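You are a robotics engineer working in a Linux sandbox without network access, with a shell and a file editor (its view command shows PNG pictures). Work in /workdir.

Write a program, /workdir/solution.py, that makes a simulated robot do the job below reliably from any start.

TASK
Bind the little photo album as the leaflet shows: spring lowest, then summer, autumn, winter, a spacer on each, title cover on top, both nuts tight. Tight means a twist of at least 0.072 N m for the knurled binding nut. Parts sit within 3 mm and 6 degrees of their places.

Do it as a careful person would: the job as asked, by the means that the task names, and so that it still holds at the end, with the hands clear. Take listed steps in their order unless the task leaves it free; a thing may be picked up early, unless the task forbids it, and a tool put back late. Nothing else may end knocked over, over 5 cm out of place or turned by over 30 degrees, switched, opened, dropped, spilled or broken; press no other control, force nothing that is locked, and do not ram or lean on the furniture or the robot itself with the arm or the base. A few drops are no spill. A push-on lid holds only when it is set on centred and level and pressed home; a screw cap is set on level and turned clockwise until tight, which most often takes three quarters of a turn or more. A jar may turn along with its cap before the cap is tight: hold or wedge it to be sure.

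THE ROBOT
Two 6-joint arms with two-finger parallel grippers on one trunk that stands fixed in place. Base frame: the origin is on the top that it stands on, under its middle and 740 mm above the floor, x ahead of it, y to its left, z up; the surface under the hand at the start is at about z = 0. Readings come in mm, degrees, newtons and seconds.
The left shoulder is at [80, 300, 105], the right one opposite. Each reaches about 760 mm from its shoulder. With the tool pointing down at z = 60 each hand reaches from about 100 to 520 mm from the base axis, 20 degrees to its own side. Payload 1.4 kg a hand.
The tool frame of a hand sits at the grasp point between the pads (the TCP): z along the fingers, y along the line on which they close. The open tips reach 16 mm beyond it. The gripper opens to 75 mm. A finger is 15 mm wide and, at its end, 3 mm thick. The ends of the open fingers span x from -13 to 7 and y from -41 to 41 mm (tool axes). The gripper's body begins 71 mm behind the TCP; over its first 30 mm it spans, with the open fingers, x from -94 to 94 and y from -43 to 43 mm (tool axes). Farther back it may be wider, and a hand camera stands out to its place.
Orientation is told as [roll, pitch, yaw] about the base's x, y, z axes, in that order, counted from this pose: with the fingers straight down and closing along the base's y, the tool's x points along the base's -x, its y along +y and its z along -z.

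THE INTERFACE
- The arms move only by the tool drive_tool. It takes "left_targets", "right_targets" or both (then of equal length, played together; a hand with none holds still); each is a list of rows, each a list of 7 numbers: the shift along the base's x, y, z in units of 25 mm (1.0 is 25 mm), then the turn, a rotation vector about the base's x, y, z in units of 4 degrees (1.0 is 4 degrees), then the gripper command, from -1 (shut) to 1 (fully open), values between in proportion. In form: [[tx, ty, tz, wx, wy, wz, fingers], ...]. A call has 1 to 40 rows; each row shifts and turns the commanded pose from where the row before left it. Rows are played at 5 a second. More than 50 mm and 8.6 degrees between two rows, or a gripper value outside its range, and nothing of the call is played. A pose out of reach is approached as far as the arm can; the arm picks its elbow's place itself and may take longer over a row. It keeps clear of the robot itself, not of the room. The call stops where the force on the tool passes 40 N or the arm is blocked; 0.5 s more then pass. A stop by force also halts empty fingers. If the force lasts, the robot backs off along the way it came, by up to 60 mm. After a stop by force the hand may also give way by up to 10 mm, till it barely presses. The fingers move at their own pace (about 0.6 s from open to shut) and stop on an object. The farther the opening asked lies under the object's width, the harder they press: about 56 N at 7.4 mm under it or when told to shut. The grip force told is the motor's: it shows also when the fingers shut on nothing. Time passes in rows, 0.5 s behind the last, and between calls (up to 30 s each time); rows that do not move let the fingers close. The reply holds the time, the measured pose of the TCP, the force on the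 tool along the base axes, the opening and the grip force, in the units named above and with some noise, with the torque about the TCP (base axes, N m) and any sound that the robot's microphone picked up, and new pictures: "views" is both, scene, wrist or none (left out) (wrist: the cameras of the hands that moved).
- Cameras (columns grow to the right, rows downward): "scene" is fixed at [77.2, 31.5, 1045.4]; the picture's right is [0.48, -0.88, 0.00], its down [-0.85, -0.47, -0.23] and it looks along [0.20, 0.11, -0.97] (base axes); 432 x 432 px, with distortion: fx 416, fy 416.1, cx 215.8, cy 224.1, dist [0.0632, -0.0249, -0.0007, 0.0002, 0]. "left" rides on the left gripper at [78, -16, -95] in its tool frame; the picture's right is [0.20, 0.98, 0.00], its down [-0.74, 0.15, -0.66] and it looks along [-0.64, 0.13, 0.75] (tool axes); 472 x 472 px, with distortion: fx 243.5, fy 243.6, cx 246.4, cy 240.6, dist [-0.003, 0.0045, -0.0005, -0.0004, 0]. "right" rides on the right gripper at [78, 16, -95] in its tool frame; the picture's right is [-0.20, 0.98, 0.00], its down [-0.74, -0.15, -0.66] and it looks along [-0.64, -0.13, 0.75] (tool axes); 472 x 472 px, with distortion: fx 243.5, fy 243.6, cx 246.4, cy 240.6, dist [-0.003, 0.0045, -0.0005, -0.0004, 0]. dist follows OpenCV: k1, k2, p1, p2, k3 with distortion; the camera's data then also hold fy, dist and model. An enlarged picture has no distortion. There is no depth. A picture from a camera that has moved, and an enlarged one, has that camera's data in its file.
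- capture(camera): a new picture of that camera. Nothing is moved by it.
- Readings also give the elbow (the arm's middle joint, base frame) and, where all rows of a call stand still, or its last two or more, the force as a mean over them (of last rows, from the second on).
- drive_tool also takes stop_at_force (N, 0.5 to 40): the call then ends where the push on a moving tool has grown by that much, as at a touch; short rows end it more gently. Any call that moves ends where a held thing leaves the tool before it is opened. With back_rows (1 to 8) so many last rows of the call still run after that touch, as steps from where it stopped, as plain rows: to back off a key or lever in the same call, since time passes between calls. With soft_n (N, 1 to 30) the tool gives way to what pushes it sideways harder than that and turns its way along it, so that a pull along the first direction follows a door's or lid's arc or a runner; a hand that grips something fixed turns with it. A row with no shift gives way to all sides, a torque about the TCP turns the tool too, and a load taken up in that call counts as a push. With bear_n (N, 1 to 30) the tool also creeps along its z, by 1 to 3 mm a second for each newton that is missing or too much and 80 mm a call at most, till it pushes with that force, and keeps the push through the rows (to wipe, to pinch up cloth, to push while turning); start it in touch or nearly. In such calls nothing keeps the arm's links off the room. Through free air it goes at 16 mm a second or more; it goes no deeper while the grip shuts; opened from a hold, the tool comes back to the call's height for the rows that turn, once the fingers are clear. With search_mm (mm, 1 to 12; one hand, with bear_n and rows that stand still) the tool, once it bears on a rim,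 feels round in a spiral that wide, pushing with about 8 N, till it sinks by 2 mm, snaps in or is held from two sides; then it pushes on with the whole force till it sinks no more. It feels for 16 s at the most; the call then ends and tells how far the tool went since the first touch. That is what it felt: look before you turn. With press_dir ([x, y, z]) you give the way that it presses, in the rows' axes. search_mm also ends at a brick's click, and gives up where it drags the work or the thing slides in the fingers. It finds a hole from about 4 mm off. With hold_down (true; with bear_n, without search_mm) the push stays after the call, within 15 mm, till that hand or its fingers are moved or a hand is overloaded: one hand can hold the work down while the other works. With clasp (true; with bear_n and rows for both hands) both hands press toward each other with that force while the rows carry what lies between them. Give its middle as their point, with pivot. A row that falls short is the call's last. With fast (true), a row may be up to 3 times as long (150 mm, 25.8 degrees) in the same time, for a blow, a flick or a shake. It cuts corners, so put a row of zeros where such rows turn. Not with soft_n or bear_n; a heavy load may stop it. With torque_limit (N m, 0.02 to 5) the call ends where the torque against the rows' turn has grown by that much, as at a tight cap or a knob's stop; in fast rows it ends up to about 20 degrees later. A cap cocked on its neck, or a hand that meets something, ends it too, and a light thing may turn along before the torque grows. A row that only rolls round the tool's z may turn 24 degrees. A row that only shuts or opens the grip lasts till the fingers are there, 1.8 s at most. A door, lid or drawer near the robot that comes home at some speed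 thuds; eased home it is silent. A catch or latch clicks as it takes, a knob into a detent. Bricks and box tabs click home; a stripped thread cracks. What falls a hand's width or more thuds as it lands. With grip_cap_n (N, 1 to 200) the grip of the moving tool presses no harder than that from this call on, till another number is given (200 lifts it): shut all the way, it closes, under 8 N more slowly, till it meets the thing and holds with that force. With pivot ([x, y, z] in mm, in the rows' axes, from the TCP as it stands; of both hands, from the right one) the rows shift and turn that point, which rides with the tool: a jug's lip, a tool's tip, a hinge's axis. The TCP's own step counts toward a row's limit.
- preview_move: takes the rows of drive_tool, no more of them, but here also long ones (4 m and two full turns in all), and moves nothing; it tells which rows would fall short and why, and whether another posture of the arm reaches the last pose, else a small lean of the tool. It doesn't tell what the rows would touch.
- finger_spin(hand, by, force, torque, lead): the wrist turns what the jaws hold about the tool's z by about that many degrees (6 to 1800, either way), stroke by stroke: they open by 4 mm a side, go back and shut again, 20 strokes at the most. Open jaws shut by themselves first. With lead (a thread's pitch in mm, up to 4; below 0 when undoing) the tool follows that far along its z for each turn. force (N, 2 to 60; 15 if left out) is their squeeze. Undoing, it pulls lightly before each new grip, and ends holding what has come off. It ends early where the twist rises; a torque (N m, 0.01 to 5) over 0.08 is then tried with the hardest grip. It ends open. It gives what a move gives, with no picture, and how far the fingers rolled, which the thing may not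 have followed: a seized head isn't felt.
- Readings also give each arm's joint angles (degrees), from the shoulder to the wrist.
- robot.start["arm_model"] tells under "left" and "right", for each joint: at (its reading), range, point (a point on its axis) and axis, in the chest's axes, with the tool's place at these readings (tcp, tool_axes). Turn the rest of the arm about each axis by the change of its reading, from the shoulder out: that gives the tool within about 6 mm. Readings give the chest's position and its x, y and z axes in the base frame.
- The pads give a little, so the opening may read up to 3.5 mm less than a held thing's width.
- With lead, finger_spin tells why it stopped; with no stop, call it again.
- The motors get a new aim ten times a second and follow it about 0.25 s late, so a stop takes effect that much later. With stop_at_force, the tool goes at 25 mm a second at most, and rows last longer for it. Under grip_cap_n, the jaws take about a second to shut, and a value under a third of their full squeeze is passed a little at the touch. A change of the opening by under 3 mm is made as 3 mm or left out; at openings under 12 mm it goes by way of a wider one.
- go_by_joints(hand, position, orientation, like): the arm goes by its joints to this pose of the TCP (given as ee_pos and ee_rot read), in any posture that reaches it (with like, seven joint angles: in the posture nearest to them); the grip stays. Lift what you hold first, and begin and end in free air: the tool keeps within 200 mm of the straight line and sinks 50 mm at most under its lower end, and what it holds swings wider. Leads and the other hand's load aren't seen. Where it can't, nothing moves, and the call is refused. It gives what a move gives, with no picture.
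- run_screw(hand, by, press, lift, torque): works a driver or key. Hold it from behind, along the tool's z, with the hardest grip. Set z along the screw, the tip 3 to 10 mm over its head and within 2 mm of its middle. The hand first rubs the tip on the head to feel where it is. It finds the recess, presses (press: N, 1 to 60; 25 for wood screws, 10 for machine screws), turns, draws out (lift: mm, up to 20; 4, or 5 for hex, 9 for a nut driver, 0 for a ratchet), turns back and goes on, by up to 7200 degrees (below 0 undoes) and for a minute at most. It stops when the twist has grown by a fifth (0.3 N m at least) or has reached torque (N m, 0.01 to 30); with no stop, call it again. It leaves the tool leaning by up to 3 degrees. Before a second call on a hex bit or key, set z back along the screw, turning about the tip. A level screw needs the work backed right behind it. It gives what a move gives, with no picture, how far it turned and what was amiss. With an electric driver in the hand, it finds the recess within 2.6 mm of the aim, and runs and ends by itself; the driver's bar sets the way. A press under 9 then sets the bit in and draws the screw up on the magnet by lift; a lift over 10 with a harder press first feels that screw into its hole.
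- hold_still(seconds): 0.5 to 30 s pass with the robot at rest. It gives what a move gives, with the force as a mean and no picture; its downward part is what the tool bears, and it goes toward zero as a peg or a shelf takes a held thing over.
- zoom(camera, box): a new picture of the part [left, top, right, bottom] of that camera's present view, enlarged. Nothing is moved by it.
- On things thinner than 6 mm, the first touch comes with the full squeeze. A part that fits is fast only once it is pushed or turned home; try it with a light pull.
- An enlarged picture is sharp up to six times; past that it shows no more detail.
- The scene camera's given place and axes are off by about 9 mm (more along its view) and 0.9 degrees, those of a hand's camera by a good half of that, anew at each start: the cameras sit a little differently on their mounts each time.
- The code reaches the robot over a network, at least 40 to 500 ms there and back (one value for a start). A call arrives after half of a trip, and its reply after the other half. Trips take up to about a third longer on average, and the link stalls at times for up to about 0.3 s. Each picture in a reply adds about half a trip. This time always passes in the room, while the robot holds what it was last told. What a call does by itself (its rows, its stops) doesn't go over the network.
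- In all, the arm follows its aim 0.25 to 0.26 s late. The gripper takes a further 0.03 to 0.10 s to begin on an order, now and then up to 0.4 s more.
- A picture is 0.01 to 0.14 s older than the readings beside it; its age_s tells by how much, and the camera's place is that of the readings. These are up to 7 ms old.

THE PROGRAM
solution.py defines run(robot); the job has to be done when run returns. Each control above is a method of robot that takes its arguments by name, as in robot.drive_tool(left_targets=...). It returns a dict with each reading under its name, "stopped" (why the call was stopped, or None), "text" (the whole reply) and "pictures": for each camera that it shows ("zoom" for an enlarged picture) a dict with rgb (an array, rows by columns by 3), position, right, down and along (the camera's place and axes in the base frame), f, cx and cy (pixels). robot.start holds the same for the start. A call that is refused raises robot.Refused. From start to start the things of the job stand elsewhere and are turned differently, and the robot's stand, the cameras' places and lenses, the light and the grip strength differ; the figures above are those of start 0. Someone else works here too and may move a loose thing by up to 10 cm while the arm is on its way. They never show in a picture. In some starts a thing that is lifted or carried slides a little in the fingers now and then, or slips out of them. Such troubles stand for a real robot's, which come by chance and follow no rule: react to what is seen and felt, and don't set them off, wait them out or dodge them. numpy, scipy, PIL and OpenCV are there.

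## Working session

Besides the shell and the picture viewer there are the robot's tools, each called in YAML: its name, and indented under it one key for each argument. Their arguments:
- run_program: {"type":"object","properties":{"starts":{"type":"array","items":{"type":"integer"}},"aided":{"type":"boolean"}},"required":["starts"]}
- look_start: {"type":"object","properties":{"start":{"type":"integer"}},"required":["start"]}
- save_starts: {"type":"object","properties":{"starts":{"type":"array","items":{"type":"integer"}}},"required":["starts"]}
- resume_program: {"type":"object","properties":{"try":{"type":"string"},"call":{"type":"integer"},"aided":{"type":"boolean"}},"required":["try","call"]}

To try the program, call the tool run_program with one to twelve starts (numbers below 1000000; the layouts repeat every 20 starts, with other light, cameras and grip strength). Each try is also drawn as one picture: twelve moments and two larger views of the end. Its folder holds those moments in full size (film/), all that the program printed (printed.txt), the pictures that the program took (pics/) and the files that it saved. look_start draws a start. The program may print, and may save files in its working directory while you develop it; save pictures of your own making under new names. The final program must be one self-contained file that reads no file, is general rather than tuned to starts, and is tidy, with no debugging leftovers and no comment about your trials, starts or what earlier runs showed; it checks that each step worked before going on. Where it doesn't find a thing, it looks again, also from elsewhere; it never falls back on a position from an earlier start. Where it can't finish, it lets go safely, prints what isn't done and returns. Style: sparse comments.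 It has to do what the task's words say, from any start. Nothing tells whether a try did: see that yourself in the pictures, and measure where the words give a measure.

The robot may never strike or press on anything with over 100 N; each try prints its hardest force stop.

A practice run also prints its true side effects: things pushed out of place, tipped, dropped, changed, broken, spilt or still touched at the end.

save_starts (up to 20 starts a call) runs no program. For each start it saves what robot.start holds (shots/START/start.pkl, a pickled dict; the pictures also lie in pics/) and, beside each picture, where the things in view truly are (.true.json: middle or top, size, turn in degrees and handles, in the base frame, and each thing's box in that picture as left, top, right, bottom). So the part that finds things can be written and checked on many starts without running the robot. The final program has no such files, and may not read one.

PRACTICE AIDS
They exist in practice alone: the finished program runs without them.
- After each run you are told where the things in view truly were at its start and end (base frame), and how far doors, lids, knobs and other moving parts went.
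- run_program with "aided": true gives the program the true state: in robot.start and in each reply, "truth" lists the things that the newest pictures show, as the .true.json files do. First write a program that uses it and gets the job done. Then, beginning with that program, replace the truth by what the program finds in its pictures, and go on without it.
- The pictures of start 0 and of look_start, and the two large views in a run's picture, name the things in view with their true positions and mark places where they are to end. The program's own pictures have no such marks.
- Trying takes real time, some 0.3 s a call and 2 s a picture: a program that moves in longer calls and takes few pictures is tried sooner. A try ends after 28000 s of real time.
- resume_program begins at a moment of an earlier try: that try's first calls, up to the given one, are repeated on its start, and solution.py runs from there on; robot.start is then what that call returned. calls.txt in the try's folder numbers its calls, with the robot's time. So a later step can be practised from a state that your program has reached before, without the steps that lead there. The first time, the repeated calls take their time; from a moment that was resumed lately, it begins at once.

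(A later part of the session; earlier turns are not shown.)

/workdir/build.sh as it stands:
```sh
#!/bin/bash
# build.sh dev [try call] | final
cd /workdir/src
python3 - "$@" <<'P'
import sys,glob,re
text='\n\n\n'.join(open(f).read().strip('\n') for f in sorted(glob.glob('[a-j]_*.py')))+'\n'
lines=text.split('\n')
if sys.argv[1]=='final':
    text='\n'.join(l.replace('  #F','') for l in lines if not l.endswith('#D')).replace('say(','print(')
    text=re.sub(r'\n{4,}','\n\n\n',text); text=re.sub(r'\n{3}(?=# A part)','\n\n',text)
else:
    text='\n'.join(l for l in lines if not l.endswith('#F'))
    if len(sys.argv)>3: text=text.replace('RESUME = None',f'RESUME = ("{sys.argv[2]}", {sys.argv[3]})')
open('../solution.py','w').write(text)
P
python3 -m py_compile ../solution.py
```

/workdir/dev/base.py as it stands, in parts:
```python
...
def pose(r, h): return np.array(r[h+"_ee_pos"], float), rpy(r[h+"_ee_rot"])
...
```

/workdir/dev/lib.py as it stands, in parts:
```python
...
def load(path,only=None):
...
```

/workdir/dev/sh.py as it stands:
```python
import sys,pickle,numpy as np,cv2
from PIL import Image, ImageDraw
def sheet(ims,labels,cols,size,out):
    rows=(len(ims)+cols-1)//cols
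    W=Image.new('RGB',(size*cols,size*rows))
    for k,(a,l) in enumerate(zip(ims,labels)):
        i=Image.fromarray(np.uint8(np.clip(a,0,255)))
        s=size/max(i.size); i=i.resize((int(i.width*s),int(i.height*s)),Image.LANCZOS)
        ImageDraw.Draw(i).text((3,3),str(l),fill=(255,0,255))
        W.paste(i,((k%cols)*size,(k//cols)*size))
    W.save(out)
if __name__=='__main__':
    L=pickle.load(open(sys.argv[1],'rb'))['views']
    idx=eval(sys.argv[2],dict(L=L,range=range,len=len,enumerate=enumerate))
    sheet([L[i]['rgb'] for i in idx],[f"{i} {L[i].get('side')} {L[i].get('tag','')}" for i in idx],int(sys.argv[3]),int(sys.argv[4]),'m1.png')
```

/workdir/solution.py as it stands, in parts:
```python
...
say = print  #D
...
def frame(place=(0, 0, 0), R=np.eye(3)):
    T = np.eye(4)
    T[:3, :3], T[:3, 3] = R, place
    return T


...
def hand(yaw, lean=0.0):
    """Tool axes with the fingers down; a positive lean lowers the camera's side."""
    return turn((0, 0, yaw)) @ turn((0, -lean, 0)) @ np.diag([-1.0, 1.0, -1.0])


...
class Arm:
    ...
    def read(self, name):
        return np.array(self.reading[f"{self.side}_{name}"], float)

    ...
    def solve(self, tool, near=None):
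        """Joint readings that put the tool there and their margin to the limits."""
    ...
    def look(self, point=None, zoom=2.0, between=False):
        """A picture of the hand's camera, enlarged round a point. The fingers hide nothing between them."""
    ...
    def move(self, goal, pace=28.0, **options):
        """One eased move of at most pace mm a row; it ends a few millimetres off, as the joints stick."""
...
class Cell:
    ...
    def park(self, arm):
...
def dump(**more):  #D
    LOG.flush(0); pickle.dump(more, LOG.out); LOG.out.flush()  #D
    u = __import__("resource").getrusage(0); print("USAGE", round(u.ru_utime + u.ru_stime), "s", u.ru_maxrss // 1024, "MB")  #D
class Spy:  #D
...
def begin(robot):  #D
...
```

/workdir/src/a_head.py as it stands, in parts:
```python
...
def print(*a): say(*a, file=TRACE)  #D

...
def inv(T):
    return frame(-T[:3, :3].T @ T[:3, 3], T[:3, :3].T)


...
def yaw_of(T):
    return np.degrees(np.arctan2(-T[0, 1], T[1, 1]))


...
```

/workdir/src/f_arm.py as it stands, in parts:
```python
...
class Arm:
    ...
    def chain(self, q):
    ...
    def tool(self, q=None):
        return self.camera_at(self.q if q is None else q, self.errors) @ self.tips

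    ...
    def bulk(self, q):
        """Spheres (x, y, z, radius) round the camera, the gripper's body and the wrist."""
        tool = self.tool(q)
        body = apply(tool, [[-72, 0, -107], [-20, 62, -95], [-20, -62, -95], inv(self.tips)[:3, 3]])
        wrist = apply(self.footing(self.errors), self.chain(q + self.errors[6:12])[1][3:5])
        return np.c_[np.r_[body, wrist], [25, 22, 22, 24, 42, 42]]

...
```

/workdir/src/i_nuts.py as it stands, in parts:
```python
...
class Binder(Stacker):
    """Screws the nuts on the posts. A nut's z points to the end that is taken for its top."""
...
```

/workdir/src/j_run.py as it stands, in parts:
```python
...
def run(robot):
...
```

```bash
cd /workdir; sed -n 906,1010p runs/031_start56/trace.txt | cut -c1-170; tail -25 runs/031_start56/trace.txt | cut -c1-200
```

```text
STATE 864 9
plan title left (-90, 22, 0, np.float64(19.447556128858565))
   detour [106. 108. 109. 111. 112. 114. 113. 101.  90.  80.  70.  60.  51.  43.  35.  27.  20.  14.   8.   3.  -1.  -5.  -9. -11. -13. -14. -14. -13. -12. -10.  -7.  -3.
   refit 281 ([0.91, 0.95, 0.71], 0.21) [-2.15  2.15  4.47  1.03 -0.9   0.07]
   refit 282 ([1.0, 1.0, 0.69], 0.12) [ 1.31 -3.69 -3.59 -0.85 -0.6  -0.04]
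   grip error [-1.4   3.79 13.02  0.4   0.56 -0.32]
      settle [-0.91  3.92  3.03] [ 0.48  0.5  -0.32]
      settle [-0.69 -1.39  0.78] [0.37 0.22 0.09]
      settle [-0.69 -1.39 10.78] [0.37 0.22 0.09]
      settle [ 0.14 -0.68  2.64] [0.34 0.03 0.36]
      settle [-0.33  0.78 -0.34] [ 0.25 -0.05 -0.1 ]
      settle [-0.35  0.37 -0.34] [ 0.25 -0.05 -0.2 ]
   refit 283 ([0.99, 1.0, 0.74], 0.13) [ 0.55  0.05 -0.05 -0.07  0.05  0.11]
   grip error [-1.41  1.9  -0.88  0.39 -0.1  -0.3 ]
   width 55.5 16.5
   in hand 284 ([0.98, 0.88, 0.82], 0.14) [ 0.11 -1.38  0.51 -0.16 -0.31  0.44]
   in hand 285 ([0.98, 0.98, 0.66], 0.1) [ 0.   -0.12  0.11  0.06  0.33  0.03]
   jig 286 ([179, 160], [76, 49], 0.98, 0.1) [-0.62 -0.67  0.15 -0.12  0.01 -0.09]
   offset [ 0.95  0.58 61.85  0.26  0.23  0.28] [0.7 0.1 0.2]
      settle [ 0.97  0.58 12.85] [ 0.   -0.    0.28]
      settle [ 0.32 -0.52  2.2 ] [0.07 0.13 0.33]
      settle [ 0.3  -0.89  0.39] [0.08 0.13 0.13]
      settle [ 0.03 -0.03 -1.32] [0.18 0.13 0.14]
   in hand 287 ([0.97, 0.98, 0.7], 0.13) [-0.01  0.06  0.04  0.05  0.01 -0.01]
   jig 288 ([159, 142], [60, 47], 0.98, 0.09) [ 0.5   0.03 -0.25 -0.02 -0.01  0.01]
   offset [-0.68  1.82 47.09  0.63  0.4   0.05] [-0.5  0.6 -1.4]
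      settle [-0.63  1.83 -1.92] [ 0.   -0.    0.05]
      settle [ 0.43 -1.31  0.59] [-0.23 -0.11  0.05]
      settle [ 0.33 -1.11  0.59] [-0.23 -0.11  0.05]
      settle [-0.46  1.49 -3.19] [0.18 0.24 0.12]
   in hand 289 ([0.98, 1.0, 0.66], 0.12) [ 0.01 -0.09 -0.05 -0.02 -0.03 -0.  ]
   jig 290 ([163, 140], [63, 47], 0.96, 0.09) [-0.46 -0.17  0.17 -0.    0.02 -0.04]
   offset [-0.89  1.71 48.44  0.75  0.45  0.03] [-0.2  0.9 -1. ]
      settle [-0.84  1.73 -0.56] [ 0.   -0.    0.03]
      settle [ 0.96 -1.85  3.27] [-0.48 -0.2   0.09]
      settle [ 0.65 -0.58  0.29] [-0.06 -0.04 -0.07]
      settle [ 0.23 -0.78  0.28] [-0.06 -0.04 -0.17]
   in hand 291 ([0.96, 1.0, 0.72], 0.13) [ 0.01  0.14  0.09  0.02  0.04 -0.01]
   jig 292 ([164, 140], [61, 48], 0.97, 0.09) [ 0.03 -0.02  0.15 -0.02 -0.    0.04]
   offset [-1.15  2.03 46.8   1.01  0.58 -0.14] [0.4 0.  0.5]
      settle [-1.09  2.05 -2.2 ] [-0.    0.   -0.14]
      settle [ 0.13 -0.78  1.42] [-0.29 -0.12 -0.12]
      settle [ 0.13 -0.77  0.92] [-0.29 -0.12 -0.12]
      settle [-0.38 -0.51 -0.71] [-0.19 -0.03 -0.15]
   in hand 293 ([0.97, 0.99, 0.67], 0.14) [-0.02 -0.23 -0.17 -0.03 -0.04  0.  ]
   jig 294 ([157, 142], [61, 47], 0.98, 0.09) [ 0.3   0.24 -0.08  0.03  0.    0.02]
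   offset [-0.9   1.09 47.65  0.9   0.5  -0.14] [-0.2  0.7  0. ]
      step -1.25 [303.02 -98.07  42.33] [-0.8  1.9 -0.4]
      step -1.25 [303.43 -97.88  42.44] [1.  0.  0.1]
      step -1.25 [303.13 -97.31  40.42] [ 0.1 -0.6 -0.4]
      step -1.25 [303.45 -97.64  40.34] [ 0.2 -1.2  0.5]
      step -1.25 [303.46 -97.52  39.54] [ 1.  -1.3  1.7]
      step -1.25 [303.45 -97.72  39.44] [-0.2 -0.9  1.2]
      step -1.25 [303.58 -97.74  39.37] [ 1.4 -1.6  2. ]
      step -1.25 [303.51 -97.89  39.22] [ 1.4 -0.4  2. ]
      step -2 [303.82 -97.82  39.14] [ 1.  -1.6  3.7]
   in hand 295 ([0.98, 0.98], 0.08) [ 0.02  0.15  0.08 -0.01 -0.04 -0.02]
   jig 296 ([158, 140], [63, 47], 0.97, 0.09) [ 0.84  0.48 -0.46  0.02 -0.02  0.11]
   offset [-0.66  0.99 44.73  0.47  0.17 -0.17] [ 1.  -1.6  3.7]
      step 2.5 [303.82 -97.92  39.24] [-0.6  0.   1.8]
      step 2.5 [304.02 -97.82  39.34] [0.  1.  1.2]
      step 2.5 [303.72 -97.82  39.44] [0.7 0.2 0.3]
      step 2.5 [303.93 -97.3   39.53] [-0.2 -0.7 -0.4]
      step 2.5 [303.21 -96.03  39.79] [ 0.7  0.2 -0.1]
      step 2.5 [302.17 -93.93  43.67] [-1.   3.1 -0.7]
   in hand 297 ([0.97, 1.0, 0.72], 0.12) [-0.   -0.04 -0.01  0.05  0.   -0.02]
   jig 298 ([159, 138], [61, 47], 0.97, 0.11) [ 0.29  0.19  0.56 -0.02  0.01  0.02]
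   offset [-2.79  4.41 49.14  1.33  0.67 -0.21] [-1.   3.1 -0.7]
      settle [-2.68  4.47  0.13] [-0.    0.   -0.21]
      settle [-0.18 -0.37  4.95] [-0.62 -0.27 -0.2 ]
      settle [-0.63  0.81 -0.11] [ 0.1   0.17 -0.16]
      settle [ 0.57 -0.95  0.  ] [-0.01  0.08 -0.13]
   in hand 299 ([0.98, 1.0, 0.68], 0.15) [-0.   -0.04 -0.02 -0.    0.05  0.  ]
   jig 300 ([165, 146], [63, 47], 0.99, 0.08) [ 0.31  0.24 -0.36  0.    0.02  0.05]
   offset [-0.18  0.51 48.66  1.45  0.79 -0.19] [-1.   0.5  0.8]
      step -1.25 [304.78 -97.9   43.33] [-0.8  0.5  1.1]
      step -1.25 [304.08 -95.81  40.05] [ 0.1 -0.5  0.5]
      step -1.25 [304.6  -96.55  39.78] [-0.9  1.7 -1. ]
      step -1.25 [304.78 -97.38  39.89] [-0.5  1.   0.3]
      step -1.25 [305.31 -97.41  39.52] [ 0.7 -1.7  1.5]
      step -1.25 [305.25 -97.45  39.47] [ 1.1 -2.3  2. ]
      step -1.25 [305.27 -97.5   39.51] [ 0.5 -1.4  2.6]
      step -1.25 [305.21 -97.47  39.39] [ 0.8 -1.6  2.4]
      step -2 [305.21 -97.57  39.29] [ 1.4 -2.2  3.2]
      step -2 [305.21 -97.67  39.18] [ 2.5 -4.   4.8]
   in hand 301 ([0.97, 0.98], 0.11) [ 0.    0.03 -0.01 -0.01 -0.   -0.01]
   jig 302 ([161, 139], [62, 53], 0.97, 0.1) [ 0.11 -0.04 -0.25 -0.   -0.02  0.02]
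   offset [ 0.12  0.77 44.7   0.78  0.37 -0.17] [ 2.5 -4.   4.8]
      step 2.5 [305.21 -97.67  39.28] [ 1.4 -2.7  3.7]
      step 2.5 [305.23 -97.6   39.41] [ 0.5 -1.5  1.9]
      step 2.5 [305.44 -96.97  39.5 ] [ 1.1 -1.5  1.9]
      step 2.5 [304.93 -96.16  39.5 ] [ 1.4 -2.9  0. ]
      step 2.5 [303.51 -93.08  39.99] [-0.4  0.7 -0.6]
      step 2.5 [302.47 -91.38  41.4 ] [-0.5  0.7 -1.2]
      step 2.5 [304.27 -93.4   47.17] [-0.9  1.2 -0.8]
   in hand 303 ([0.98, 0.97, 0.67], 0.13) [-0.    0.01  0.05  0.05 -0.05  0.  ]
   jig 304 ([160, 145], [62, 49], 0.97, 0.09) [0.03 0.3  0.29 0.03 0.01 0.02]
   offset [-1.36  4.68 52.5   1.48  0.72 -0.21] [-0.9  1.2 -0.8]
      settle [-1.25  4.71  3.49] [-0.    0.   -0.21]
      settle [0.16 0.58 1.94] [-0.05  0.   -0.01]
      settle [-0.07  0.13  0.31] [ 0.05  0.09 -0.05]
   in hand 305 ([0.97, 0.98, 0.69], 0.14) [-0.   -0.01 -0.02 -0.01  0.   -0.02]
   jig 306 ([157, 140], [63, 47], 0.99, 0.09) [-0.49 -0.44  0.05 -0.03 -0.01 -0.06]
   offset [ 0.1   2.41 48.75  1.61  0.81  0.01] [-0.9  0.9  0.1]
      settle [ 0.16  2.42 -0.26] [ 0.11 -0.    0.01]
   in hand 341 ([0.98, 1.0, 0.68], 0.12) [0.   0.   0.   0.   0.03 0.01]
   jig 342 ([160, 136], [62, 48], 0.98, 0.09) [-0.66 -0.25  0.11  0.   -0.01 -0.05]
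   offset [-0.3   2.23 47.64  1.63  1.46 -0.15] [ 0.3 -0.6 -0.4]
      settle [-0.25  2.25 -1.37] [ 0.12 -0.   -0.15]
      settle [ 0.09 -1.2   1.38] [-0.03 -0.08 -0.18]
      settle [ 0.59 -1.23  1.7 ] [-0.13 -0.07 -0.19]
      settle [ 0.01  0.62 -1.35] [ 0.18  0.1  -0.15]
   in hand 343 ([1.0, 1.0, 0.73], 0.13) [-0.   -0.09 -0.07 -0.   -0.04 -0.02]
   jig 344 ([158, 138], [60, 49], 0.97, 0.09) [-0.25  0.18  0.21  0.01 -0.   -0.01]
   offset [-0.23  2.12 47.01  1.73  1.5  -0.15] [ 0.1  0.6 -0.7]
      settle [-0.18  2.14 -2.  ] [ 0.23 -0.   -0.15]
      settle [ 0.72 -1.27 -0.09] [-0.14  0.04 -0.07]
      settle [ 0.64 -1.07 -0.38] [-0.14  0.04  0.03]
      settle [-0.27  0.67 -2.24] [ 0.17  0.22 -0.04]
LOST title [303.79 -95.86  41.13]
      settle [-1.08  1.75 10.63] [-0.14 -0.26  0.21]
      settle [ 0.6  -0.18  2.51] [-0.11 -0.08 -0.17]
      settle [-1.21  1.01  0.09] [-0.08  0.1  -0.14]
      settle [-1.01  0.91 -0.  ] [-0.08  0.1  -0.14]
jig match 4.76 [308.94 -98.76   9.  ] -0.0 ([243, 320], [115, 119], 0.96, 0.07)
   refind [-0.6   0.46 -0.23  0.03 -0.    0.12]
   detour [ 31.  33.  24.  15.   8.   3.  -1.  -2.  -2.   0.   4.   9.  16.  22.  30.  38.  46.  54.  62.  71.  79.  88.  97. 106. 115. 124. 134. 140. 139. 137. 136. 134. 128. 119. 115. 113. 111. 110.
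 106. 105.]
   jig 346 ([213, 195], [105, 96], 0.93, 0.07) [ 1.32  0.6  -0.07 -0.08  0.01  0.12]
USAGE 60 s 197 MB
```

```bash
cd /workdir; cat dev/mk.py dev/lib.py; tail -5 runs/031_start56/calls.txt | cut -c1-300; grep -c . runs/031_start56/calls.txt; ls runs/031_start56/pics | head -5;  ls runs/031_start56/pics | wc -l; df -h /workdir | tail -1; du -sh runs
```

```text
from lib import *
idx=eval(sys.argv[2]); V,d=load(sys.argv[1],set(idx)); size=int(sys.argv[4]); ims=[]
box=eval(sys.argv[5]) if len(sys.argv)>5 else (0,0,472,472)
for i in idx:
    v=V[i]; im=255*(v.rgb/255)**.8; im=im*(0.75+0.25*v.clear[...,None]); s=size/(box[2]-box[0])
    im=cv2.resize(im[box[1]:box[3],box[0]:box[2]],None,fx=s,fy=s,interpolation=cv2.INTER_CUBIC)
    for name,c in (('marks',(0,255,0)),('pmarks',(0,255,255)),('bad',(255,0,0))):
        for m in getattr(v,name,[]): cv2.circle(im,tuple(int(a) for a in (m+.5-box[:2])*s),1,c,-1)
    ims.append(im)
sheet(ims,idx,int(sys.argv[3]),size,'m1.png')
import sys,os,pickle,json,glob,numpy as np,cv2
sys.path.insert(0,'/workdir/dev')
from sh import sheet
SRC=sorted(f for f in glob.glob('/workdir/src/[a-i]_*.py'))
__name__="lib"
for f in SRC: exec(compile(open(f).read(),f,'exec'),globals())
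def load(path,only=None):
    fh=open(path,'rb'); d=pickle.load(fh); out=[]
    if 'views' not in d:
        L=[d]
        try:
            while 1: L.append(pickle.load(fh))
        except Exception: pass
        d=dict(L[-1]) if 'rgb' not in L[-1] else {}; d['views']=[k for k in L if 'rgb' in k]
    for k in d['views']:
        if only is not None and k['n'] not in only: out.append(None); continue
        v=View.__new__(View); v.__dict__.update(k); dec=lambda a:(a if a.ndim>1 and a.shape[1]>1 else cv2.imdecode(a,-1)).astype(np.float32); v.rgb=dec(v.rgb); v.clear=dec(v.clear); out.append(v)
    return out,d
NAMES={'green album page':'spring','yellow album page':'summer','orange album page':'autumn','blue album page':'winter','title cover':'title','spacer strip':'spacer','knurled binding nut':'nut'}
def truth(start,jig):
    things=json.load(open(f'/workdir/shots/{start%20}/pics/000_scene.true.json'))['things']
    c=[t for t in things if t['name']=='back cover'][0]['centre']
    W=jig@inv(level((c[0],c[1]+63,0),0)); out=[]
    for t in things:
        n=NAMES.get(t['name'])
        if n is None: continue
        if n=='nut': out.append((n,W@level(t['centre'],t['yaw']),t)); continue
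        T=level((*t['centre'][:2],20),t['yaw']+90)
        if n=='spacer': T=level((*t['centre'][:2],20),t['yaw']+90)
        else: T=T@frame((0,63,0))
        out.append((n,W@T,t))
    return out
COLS=[(255,0,0),(0,160,0),(0,0,255),(255,140,0),(160,0,200),(0,170,170),(0,0,0),(120,120,120)]
def plot(Y,size=400):
    Y=np.array(Y,float); Y=Y.reshape(len(Y),-1); im=np.full((size,size,3),255,np.uint8); lo,hi=Y.min(),Y.max()
    for j in range(Y.shape[1]):
        p=np.c_[np.linspace(10,size-10,len(Y)),size-15-(Y[:,j]-lo)/(hi-lo+1e-9)*(size-30)].astype(np.int32)
        cv2.polylines(im,[p],False,COLS[j%8],1,cv2.LINE_AA)
        for a in p: cv2.circle(im,tuple(a),1,COLS[j%8],-1)
    cv2.putText(im,f'{hi:.2f}',(size-70,14),0,.45,(0,0,0)); cv2.putText(im,f'{lo:.2f}',(size-70,size-3),0,.45,(0,0,0))
    return im
print=say
1096 1458.8 s drive_tool
1097 1465.2 s drive_tool
1098 1470.5 s drive_tool
1099 1470.7 s capture
1100 1471.0 s zoom
1100
000_left.json
000_left.png
000_right.json
000_right.png
000_scene.json
702
/dev/vda        252G  5.6G   76G   7% /
4.2G	runs
```

```bash
cd /workdir; grep -rIl -i "vane" runs shots start0 pics 2>/dev/null | head; python3 - <<'P'
import cv2,glob,numpy as np
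fs=sorted(glob.glob('runs/031_start56/film/*.png'))
ims=[cv2.imread(f) for f in (fs[0],fs[-1])]+[cv2.imread('runs/031_start56/pics/000_scene.png'),cv2.imread('runs/031_start56/pics/000_left.png')]
print([i.shape for i in ims])
ims=[cv2.resize(i,(640,640),interpolation=cv2.INTER_CUBIC) for i in ims]
cv2.imwrite('m1.png',np.vstack([np.hstack(ims[:2]),np.hstack(ims[2:])]))
P
python3 - <<'P'
import json,glob,collections
c=collections.Counter()
for f in glob.glob('/workdir/shots/*/pics/*.true.json'):
    d=json.load(open(f))
    for t in d['things']: c[t['name']]+=1
    for k in d: c['key '+k]+=1
print(c)
P
```

```text
[(400, 640, 3), (400, 640, 3), (432, 432, 3), (472, 472, 3)]
Counter({'spacer strip': 240, 'blue craft board': 180, 'knurled binding nut': 114, 'green album page': 60, 'yellow album page': 60, 'orange album page': 60, 'blue album page': 60, 'title cover': 60, 'back cover': 60, 'key time_s': 60, 'key things': 60, 'leaflet': 48})
```

View /workdir/m1.png

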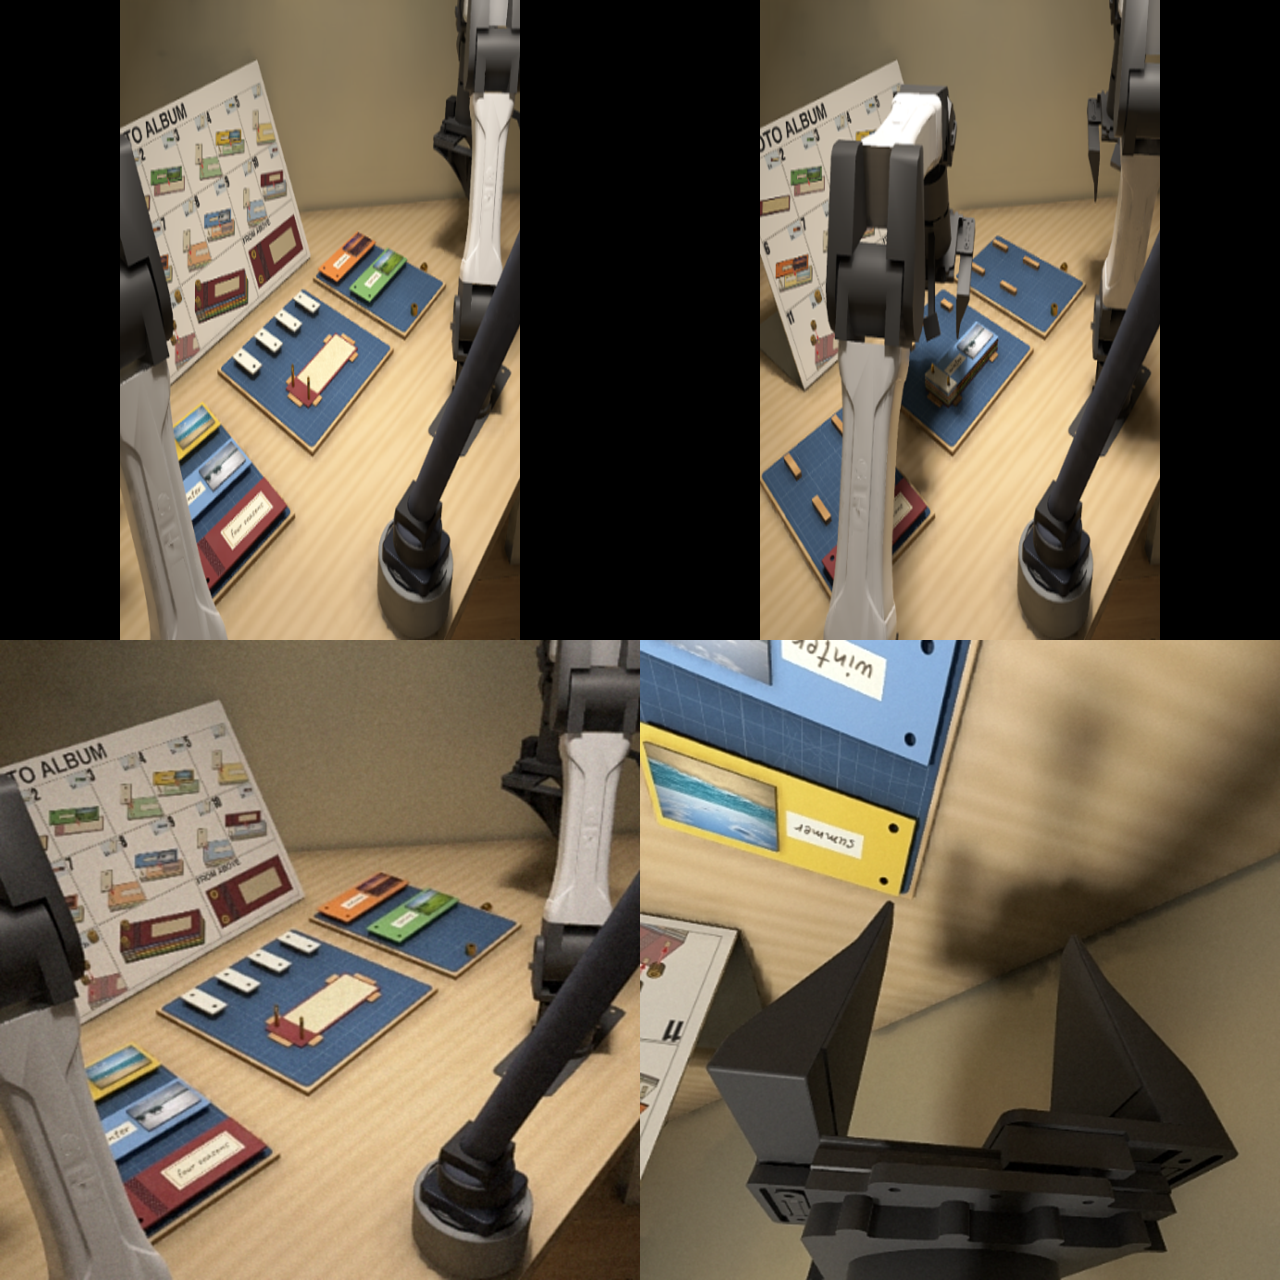

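```bash
cd /workdir; printf 'def run(robot):\n    print("stop here")\n' > solution.py
```

```text
(no output)
```

resume_program:
  try: "031_start56"
  call: 864

```text
start 56: the program ran to its end; ended at 1164 s after 0 calls; force stops 0; side effects: vane was changed; picture: runs/032_start56/film.png
truly, at the start (base frame, mm): green album page middle [342.0, -415.0, 20.0], turned -90.0 degrees; spacer strip middle [417.0, -83.0, 19.0], turned -90.0 degrees; yellow album page middle [403.0, 99.0, 20.0], turned -97.0 degrees; spacer strip middle [417.0, -141.0, 19.0], turned -90.0 degrees; orange album page middle [429.0, -415.0, 20.0], turned -90.0 degrees; spacer strip middle [417.0, -199.0, 19.0], turned -90.0 degrees; blue album page middle [317.0, 109.0, 20.0], turned -97.0 degrees; spacer strip middle [417.0, -257.0, 19.0], turned -90.0 degrees; title cover middle [231.0, 119.0, 19.0], turned -97.0 degrees; knurled binding nut middle [282.0, -509.0, 6.0], turned 2.0 degrees; knurled binding nut middle [233.0, -385.0, 15.0], turned -165.0 degrees; blue craft board middle [317.0, 109.0, 9.0], turned -97.0 degrees; blue craft board middle [342.0, -415.0, 9.0], turned -90.0 degrees; blue craft board middle [342.0, -170.0, 9.0], turned -90.0 degrees; back cover middle [302.0, -170.0, 26.0], turned -90.0 degrees; leaflet middle [607.0, -170.0, 133.0], turned -90.0 degrees
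truly, at the end (base frame, mm): green album page middle [303.0, -170.0, 15.0], turned -90.0 degrees; yellow album page middle [302.0, -170.0, 19.0], turned -90.0 degrees; orange album page middle [302.0, -170.0, 24.0], turned -90.0 degrees; blue album page middle [302.0, -170.0, 29.0], turned -91.0 degrees; spacer strip middle [302.0, -107.0, 30.0], turned -90.0 degrees; title cover middle [231.0, 119.0, 19.0], turned -97.0 degrees; knurled binding nut middle [282.0, -509.0, 6.0], turned 2.0 degrees; knurled binding nut middle [233.0, -385.0, 15.0], turned -165.0 degrees; back cover middle [303.0, -170.0, 26.0], turned -90.0 degrees; blue craft board middle [342.0, -170.0, 9.0], turned -90.0 degrees; blue craft board middle [317.0, 109.0, 9.0], turned -97.0 degrees; leaflet middle [607.0, -170.0, 133.0], turned -90.0 degrees; blue craft board middle [342.0, -415.0, 9.0], turned -90.0 degrees
stop here
```

resume_program:
  try: "031_start56"
  call: 415

```text
start 56: the program ran to its end; ended at 596 s after 0 calls; force stops 0; side effects: vane was changed; picture: runs/033_start56/film.png
truly, at the start (base frame, mm): green album page middle [342.0, -415.0, 20.0], turned -90.0 degrees; spacer strip middle [417.0, -83.0, 19.0], turned -90.0 degrees; yellow album page middle [403.0, 99.0, 20.0], turned -97.0 degrees; spacer strip middle [417.0, -141.0, 19.0], turned -90.0 degrees; orange album page middle [429.0, -415.0, 20.0], turned -90.0 degrees; spacer strip middle [417.0, -199.0, 19.0], turned -90.0 degrees; blue album page middle [317.0, 109.0, 20.0], turned -97.0 degrees; spacer strip middle [417.0, -257.0, 19.0], turned -90.0 degrees; title cover middle [231.0, 119.0, 19.0], turned -97.0 degrees; knurled binding nut middle [282.0,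 -509.0, 6.0], turned 2.0 degrees; knurled binding nut middle [233.0, -385.0, 15.0], turned -165.0 degrees; blue craft board middle [317.0, 109.0, 9.0], turned -97.0 degrees; blue craft board middle [342.0, -415.0, 9.0], turned -90.0 degrees; blue craft board middle [342.0, -170.0, 9.0], turned -90.0 degrees; back cover middle [302.0, -170.0, 26.0], turned -90.0 degrees; leaflet middle [607.0, -170.0, 133.0], turned -90.0 degrees
truly, at the end (base frame, mm): green album page middle [303.0, -171.0, 15.0], turned -90.0 degrees; yellow album page middle [302.0, -170.0, 19.0], turned -90.0 degrees; orange album page middle [303.0, -171.0, 24.0], turned -90.0 degrees; spacer strip middle [303.0, -108.0, 25.0], turned -90.0 degrees; blue album page middle [317.0, 109.0, 20.0], turned -97.0 degrees; spacer strip middle [417.0, -257.0, 19.0], turned -90.0 degrees; title cover middle [231.0, 119.0, 19.0], turned -97.0 degrees; knurled binding nut middle [282.0, -509.0, 6.0], turned 2.0 degrees; knurled binding nut middle [233.0, -385.0, 15.0], turned -165.0 degrees; back cover middle [303.0, -170.0, 26.0], turned -90.0 degrees; blue craft board middle [342.0, -170.0, 9.0], turned -90.0 degrees; blue craft board middle [317.0, 109.0, 9.0], turned -97.0 degrees; leaflet middle [607.0, -170.0, 133.0], turned -90.0 degrees; blue craft board middle [342.0, -415.0, 9.0], turned -90.0 degrees
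stop here
```

resume_program:
  try: "031_start56"
  call: 49

```text
start 56: the program ran to its end; ended at 100 s after 0 calls; force stops 0; side effects: vane was changed; vane is still touched; picture: runs/034_start56/film.png
truly, at the start (base frame, mm): green album page middle [342.0, -415.0, 20.0], turned -90.0 degrees; spacer strip middle [417.0, -83.0, 19.0], turned -90.0 degrees; yellow album page middle [403.0, 99.0, 20.0], turned -97.0 degrees; spacer strip middle [417.0, -141.0, 19.0], turned -90.0 degrees; orange album page middle [429.0, -415.0, 20.0], turned -90.0 degrees; spacer strip middle [417.0, -199.0, 19.0], turned -90.0 degrees; blue album page middle [317.0, 109.0, 20.0], turned -97.0 degrees; spacer strip middle [417.0, -257.0, 19.0], turned -90.0 degrees; title cover middle [231.0, 119.0, 19.0], turned -97.0 degrees; knurled binding nut middle [282.0, -509.0, 6.0], turned 2.0 degrees; knurled binding nut middle [233.0, -385.0, 15.0], turned -165.0 degrees; blue craft board middle [317.0, 109.0, 9.0], turned -97.0 degrees; blue craft board middle [342.0, -415.0, 9.0], turned -90.0 degrees; blue craft board middle [342.0, -170.0, 9.0], turned -90.0 degrees; back cover middle [302.0, -170.0, 26.0], turned -90.0 degrees; leaflet middle [607.0, -170.0, 133.0], turned -90.0 degrees
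truly, at the end (base frame, mm): green album page middle [342.0, -415.0, 20.0], turned -90.0 degrees; spacer strip middle [417.0, -83.0, 19.0], turned -90.0 degrees; yellow album page middle [403.0, 99.0, 20.0], turned -97.0 degrees; spacer strip middle [417.0, -141.0, 19.0], turned -90.0 degrees; orange album page middle [429.0, -415.0, 20.0], turned -90.0 degrees; spacer strip middle [417.0, -199.0, 19.0], turned -90.0 degrees; blue album page middle [317.0, 109.0, 20.0], turned -97.0 degrees; spacer strip middle [417.0, -257.0, 19.0], turned -90.0 degrees; title cover middle [231.0, 119.0, 19.0], turned -97.0 degrees; knurled binding nut middle [282.0, -509.0, 6.0], turned 2.0 degrees; knurled binding nut middle [233.0, -385.0, 15.0], turned -165.0 degrees; back cover middle [302.0, -170.0, 26.0], turned -90.0 degrees; blue craft board middle [342.0, -170.0, 9.0], turned -90.0 degrees; blue craft board middle [342.0, -415.0, 9.0], turned -90.0 degrees; leaflet middle [607.0, -170.0, 133.0], turned -90.0 degrees; blue craft board middle [317.0, 109.0, 9.0], turned -97.0 degrees
stop here
```

resume_program:
  try: "031_start56"
  call: 135

```text
start 56: the program ran to its end; ended at 221 s after 0 calls; force stops 0; side effects: vane was changed; vane is still touched; picture: runs/035_start56/film.png
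truly, at the start (base frame, mm): green album page middle [342.0, -415.0, 20.0], turned -90.0 degrees; spacer strip middle [417.0, -83.0, 19.0], turned -90.0 degrees; yellow album page middle [403.0, 99.0, 20.0], turned -97.0 degrees; spacer strip middle [417.0, -141.0, 19.0], turned -90.0 degrees; orange album page middle [429.0, -415.0, 20.0], turned -90.0 degrees; spacer strip middle [417.0, -199.0, 19.0], turned -90.0 degrees; blue album page middle [317.0, 109.0, 20.0], turned -97.0 degrees; spacer strip middle [417.0, -257.0, 19.0], turned -90.0 degrees; title cover middle [231.0, 119.0, 19.0], turned -97.0 degrees; knurled binding nut middle [282.0, -509.0, 6.0], turned 2.0 degrees; knurled binding nut middle [233.0, -385.0, 15.0], turned -165.0 degrees; blue craft board middle [317.0, 109.0, 9.0], turned -97.0 degrees; blue craft board middle [342.0, -415.0, 9.0], turned -90.0 degrees; blue craft board middle [342.0, -170.0, 9.0], turned -90.0 degrees; back cover middle [302.0, -170.0, 26.0], turned -90.0 degrees; leaflet middle [607.0, -170.0, 133.0], turned -90.0 degrees
truly, at the end (base frame, mm): green album page middle [303.0, -171.0, 15.0], turned -90.0 degrees; spacer strip middle [302.0, -107.0, 16.0], turned -90.0 degrees; yellow album page middle [403.0, 99.0, 20.0], turned -97.0 degrees; spacer strip middle [417.0, -141.0, 19.0], turned -90.0 degrees; orange album page middle [429.0, -415.0, 20.0], turned -90.0 degrees; spacer strip middle [417.0, -199.0, 19.0], turned -90.0 degrees; blue album page middle [317.0, 109.0, 20.0], turned -97.0 degrees; spacer strip middle [417.0, -257.0, 19.0], turned -90.0 degrees; title cover middle [231.0, 119.0, 19.0], turned -97.0 degrees; knurled binding nut middle [282.0, -509.0, 6.0], turned 2.0 degrees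; knurled binding nut middle [233.0, -385.0, 15.0], turned -165.0 degrees; back cover middle [303.0, -170.0, 26.0], turned -90.0 degrees; blue craft board middle [342.0, -170.0, 9.0], turned -90.0 degrees; blue craft board middle [317.0, 109.0, 9.0], turned -97.0 degrees; leaflet middle [607.0, -170.0, 133.0], turned -90.0 degrees; blue craft board middle [342.0, -415.0, 9.0], turned -90.0 degrees
stop here
```

View /workdir/runs/034_start56/film.png

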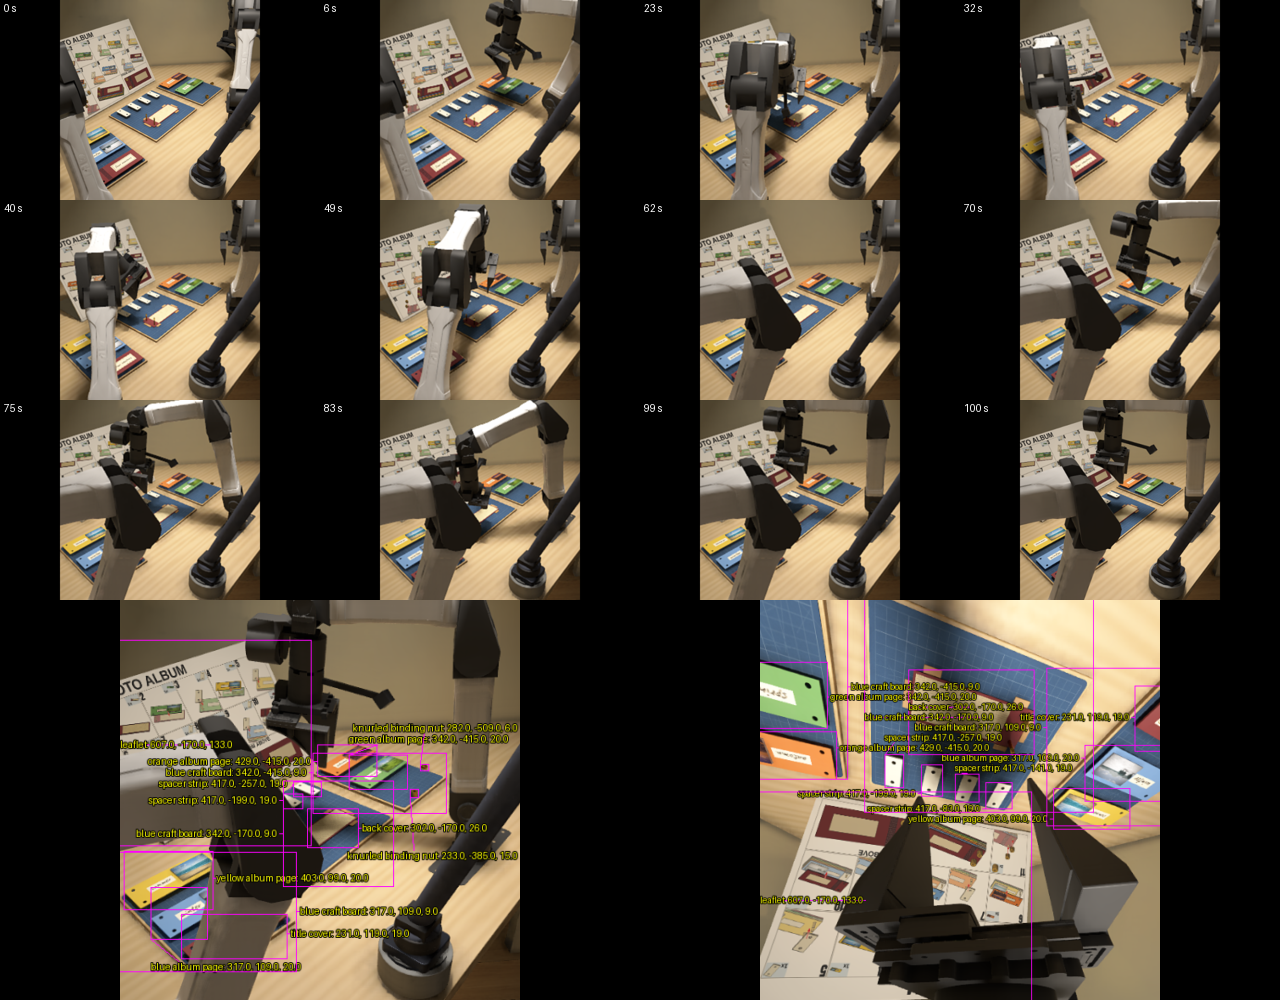

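```bash
cd /workdir; sed -n 1,26p runs/031_start56/trace.txt | cut -c1-200; ls runs/034_start56 runs/034_start56/pics runs/034_start56/film; head -50 runs/031_start56/calls.txt | tr '\n' ';'; cat > dev/pk.py <<'P'
from lib import *
import sys
def binder(run,call):
    class R: pass
    R.start=pickle.load(open(f"/workdir/shots/{int(run.split('start')[1])%20}/start.pkl","rb"))
    b=Binder(R); d=pickle.load(open(f"/workdir/runs/{run}/state_{call}.pkl","rb"))
    for a,k in zip(b.arms,d.pop("arms")): a.__dict__.update(k)
    d["busy"]=None; b.__dict__.update(d); return b
if sys.argv[0].endswith('pk.py'):
    b=binder(sys.argv[1],sys.argv[2])
    print('jig',b.jig[:3,3],yaw_of(b.jig))
    for a in b.arms:
        print(a.side,a.q,'tool',a.tool()[:3,3],yaw_of(a.tool())); print(a.chain(a.q)[1]); print(a.bulk(a.q)); print(inv(b.jig)@a.tool())
P
cd dev; python3 pk.py 031_start56 49
```

```text
STATE 0 0
jig match 4.95 [291.7 -81.3   9. ] -0.0 ([88, 0], [99, 134], 0.98, 0.07)
jig match 4.64 [301.7 -71.3   9. ] -6.000000000000001 ([88, 0], [99, 134], 0.98, 0.07)
sight 0 left ([88, 0], [99, 134], 0.98, 0.07) None
jig match 5.66 [302.  -88.1   9. ] -0.0 ([122, 82], [115, 119], 0.99, 0.06)
sight 1 left ([122, 82], [115, 119], 0.99, 0.06) None
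sight 2 left ([210, 166], [91, 110], 0.96, 0.07) [ 4.35 -2.85  2.29 -0.29 -0.2   0.33]
sight 4 left ([110, 241], [110, 139], 0.97, 0.1) [-2.81  0.24  2.82 -0.12 -0.01 -0.04]
sight 6 left ([123, 129], [31, 67], 1.0, 0.05) [-0.55  1.69 -0.17  0.25  0.21  0.28]
sight 8 left ([253, 150], [144, 77], 0.98, 0.08) [-0.11  1.28 -0.8  -0.06  0.   -0.2 ]
sight 10 left ([230, 216], [65, 97], 0.99, 0.07) [ 0.77  1.85  1.07  0.44 -0.06 -0.13]
sight 12 left ([196, 190], [105, 149], 0.98, 0.06) [ 1.    1.64 -0.2  -0.1   0.12  0.21]
tips left [-0.06  4.54  5.88] [-0.17  0.98  0.19 -1.05] [114.9  188.25 388.84 238.5 ]
   detour [168. 168. 168. 168. 168. 168. 169. 169. 169. 169. 165. 155. 145. 135. 126. 117. 108.  99.  90.  81.  72.  63.  55.  46.  38.  30.  22.  15.   8.   1.  -4.  -8.  -9.  -9.  -6.  -1.   6.  14.
  34.  30.]
   detour [ 45.  36.  28.  19.  12.   5.  -1.  -6. -11. -14. -16. -18. -18. -17. -15. -13.  -9.  -5.  -1.   4.   9.  15.  21.  28.  35.]
jig match 5.67 [330.2 -81.4   9. ] -0.0 ([127, 206], [115, 144], 0.99, 0.08)
sight 14 right ([127, 206], [115, 144], 0.99, 0.08) [19.8  11.77 10.11  2.63 -1.9  -0.04]
sight 15 right ([238, 242], [46, 120], 0.98, 0.08) [-1.42  1.4  -4.22 -0.29 -0.23 -0.05]
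sight 17 right ([269, 234], [115, 104], 1.0, 0.07) [-12.46   3.69  -0.77   0.03  -0.12   0.31]
sight 19 right ([235, 232], [112, 83], 0.98, 0.06) [ 0.43  0.14  0.82  0.04 -0.07  0.2 ]
sight 21 right ([272, 273], [81, 116], 0.99, 0.05) [ 0.4  -0.06  0.05  0.08 -0.11 -0.18]
sight 23 right ([234, 238], [94, 78], 0.99, 0.06) [-0.06  0.37  0.09 -0.02  0.19 -0.13]
sight 25 right ([224, 280], [103, 146], 0.97, 0.07) [-0.99  0.28 -0.23  0.   -0.    0.18]
tips right [-13.14   1.04   7.4 ] [ 0.03  0.2  -0.03 -0.18] [119.68 264.25 380.5  221.  ]
STATE 49 1
runs/034_start56:
calls.txt
film
film.png
pics
printed.txt
solution.py

runs/034_start56/film:
00_0s.png
01_6s.png
02_23s.png
03_32s.png
04_40s.png
05_49s.png
06_62s.png
07_70s.png
08_75s.png
09_83s.png
10_99s.png
11_100s.png

runs/034_start56/pics:
063_zoom.json
063_zoom.png
1 6.5 s drive_tool;2 10.6 s drive_tool;3 10.8 s capture;4 14.7 s drive_tool;5 15.0 s capture;6 19.6 s drive_tool;7 23.3 s drive_tool;8 23.5 s capture;9 23.9 s zoom;10 26.9 s drive_tool;11 27.1 s capture;12 27.6 s zoom;13 32.1 s drive_tool;14 32.3 s capture;15 32.7 s zoom;16 39.9 s drive_tool;17 40.1 s capture;18 40.5 s zoom;19 44.1 s drive_tool;20 44.3 s capture;21 44.7 s zoom;22 49.4 s drive_tool;23 49.5 s capture;24 49.9 s zoom;25 55.0 s drive_tool;26 61.6 s drive_tool;27 62.8 s drive_tool;28 64.1 s drive_tool;29 69.8 s drive_tool;30 71.3 s drive_tool;31 71.5 s capture;32 75.3 s drive_tool;33 75.5 s capture;34 75.8 s zoom;35 79.2 s drive_tool;36 79.5 s capture;37 79.9 s zoom;38 82.8 s drive_tool;39 82.9 s capture;40 83.3 s zoom;41 90.4 s drive_tool;42 90.5 s capture;43 91.0 s zoom;44 93.8 s drive_tool;45 93.9 s capture;46 94.4 s zoom;47 99.3 s drive_tool;48 99.4 s capture;49 99.9 s zoom;50 101.9 s drive_tool;jig [303.98 -97.09  -0.  ] -1.4415574992878732
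left [-59.6  -20.04 111.28  76.67  90.45   0.68] tool [163.43 480.27 149.37] 60.268767547815635
[[ 59.9  300.1   63.9 ]
 [ 70.09 317.36 104.8 ]
 [ 24.22 239.31 352.79]
 [148.82 451.71 407.54]
 [176.24 498.35 343.46]
 [160.15 471.66 300.63]]
[[184.3  518.36 270.81  25.  ]
 [107.07 507.83 245.98  22.  ]
 [214.74 446.34 246.76  22.  ]
 [128.54 380.71 243.23  24.  ]
 [152.66 463.66 409.57  42.  ]
 [182.66 511.44 347.53  42.  ]]
[[  -0.46   -0.88    0.12 -155.03]
 [  -0.85    0.47    0.21  573.65]
 [  -0.25   -0.01   -0.97  149.37]
 [   0.      0.      0.      1.  ]]
right [28.1   3.17 86.66 82.39 88.46  0.16] tool [ 295.03 -164.45  166.44] 28.234229169607612
[[  59.9  -299.9    63.9 ]
 [  77.55 -290.42  104.8 ]
 [  90.4  -283.66  368.45]
 [ 306.37 -168.28  429.18]
 [ 349.71 -145.19  361.24]
 [ 318.95 -160.55  320.89]]
[[ 350.94 -135.66  279.04   25.  ]
 [ 276.75 -104.95  263.36   22.  ]
 [ 335.41 -214.19  262.17   22.  ]
 [ 200.91 -199.37  275.89   24.  ]
 [ 315.24 -155.11  426.33   42.  ]
 [ 356.21 -135.12  355.97   42.  ]]
[[ -0.87  -0.5    0.07  -7.25]
 [ -0.49   0.87   0.05 -67.57]
 [ -0.08   0.01  -1.   166.44]
 [  0.     0.     0.     1.  ]]
```

```bash
cd /workdir; ./build.sh dev 031_start56 49; cat >> solution.py <<'P'


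def run(robot):
    robot = Spy(robot); b, _ = begin(robot)
    L, R = b.arms
    def shot(arm, name):
        v = arm.look(); cv2.imwrite(f"v_{name}.png", v.rgb[..., ::-1]); say(name, v.pose[:3, 3], v.pose[:3, 2], arm.read("force"), arm.q)
    shot(L, "0park")
    for k, (p, yaw, lean) in enumerate((((260, 20, 220), 100, 45), ((220, 60, 260), 105, 55))):
        for l in (lean, lean - 10, lean - 20, lean - 30):
            g = frame(p, hand(yaw, l))
            if R.solve(g)[1] > 2:
                R.move(g, 20); shot(R, f"1right{k}"); break
    b.park(R)
    for k, (p, yaw, lean) in enumerate((((260, 330, 220), 40, 45), ((260, 300, 230), 85, 50), ((260, 280, 230), 115, 45))):
        for l in (lean, lean - 10, lean - 20, lean - 30):
            g = frame(p, hand(yaw, l))
            if L.solve(g)[1] > 2:
                L.move(g, 20); shot(L, f"2left{k}"); break
    dump()
P
python3 - <<'P'
import json
for s in range(20):
    t=json.load(open(f'/workdir/shots/{s}/pics/000_scene.true.json'))['things']
    c=[x for x in t if x['name']=='back cover'][0]; l=[x for x in t if x['name']=='leaflet']
    print(s,c['centre'],c['yaw'],l[0]['centre'] if l else None)
P
```

```text
0 [302.0, 113.0, 26.0] -90.0 [606.0, 106.0, 133.0]
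1 [302.0, -99.0, 26.0] -90.0 [607.0, -99.0, 133.0]
2 [302.0, -170.0, 26.0] -90.0 [607.0, -170.0, 133.0]
3 [302.0, -170.0, 26.0] -90.0 [607.0, -170.0, 133.0]
4 [302.0, 184.0, 26.0] -90.0 None
5 [302.0, -99.0, 26.0] -90.0 [607.0, -99.0, 133.0]
6 [302.0, 184.0, 26.0] -90.0 [607.0, 184.0, 133.0]
7 [302.0, -99.0, 26.0] -90.0 [607.0, -99.0, 133.0]
8 [302.0, 184.0, 26.0] -90.0 None
9 [302.0, -170.0, 26.0] -90.0 [607.0, -170.0, 133.0]
10 [302.0, -170.0, 26.0] -90.0 [607.0, -170.0, 133.0]
11 [302.0, 184.0, 26.0] -90.0 None
12 [302.0, 184.0, 26.0] -90.0 None
13 [302.0, -99.0, 26.0] -90.0 [607.0, -99.0, 133.0]
14 [302.0, -170.0, 26.0] -90.0 [607.0, -170.0, 133.0]
15 [302.0, -170.0, 26.0] -90.0 [607.0, -170.0, 133.0]
16 [302.0, -170.0, 26.0] -90.0 [607.0, -170.0, 133.0]
17 [302.0, -170.0, 26.0] -90.0 [604.0, -162.0, 133.0]
18 [302.0, -99.0, 26.0] -90.0 [607.0, -99.0, 133.0]
19 [302.0, 184.0, 26.0] -90.0 [607.0, 184.0, 133.0]
```

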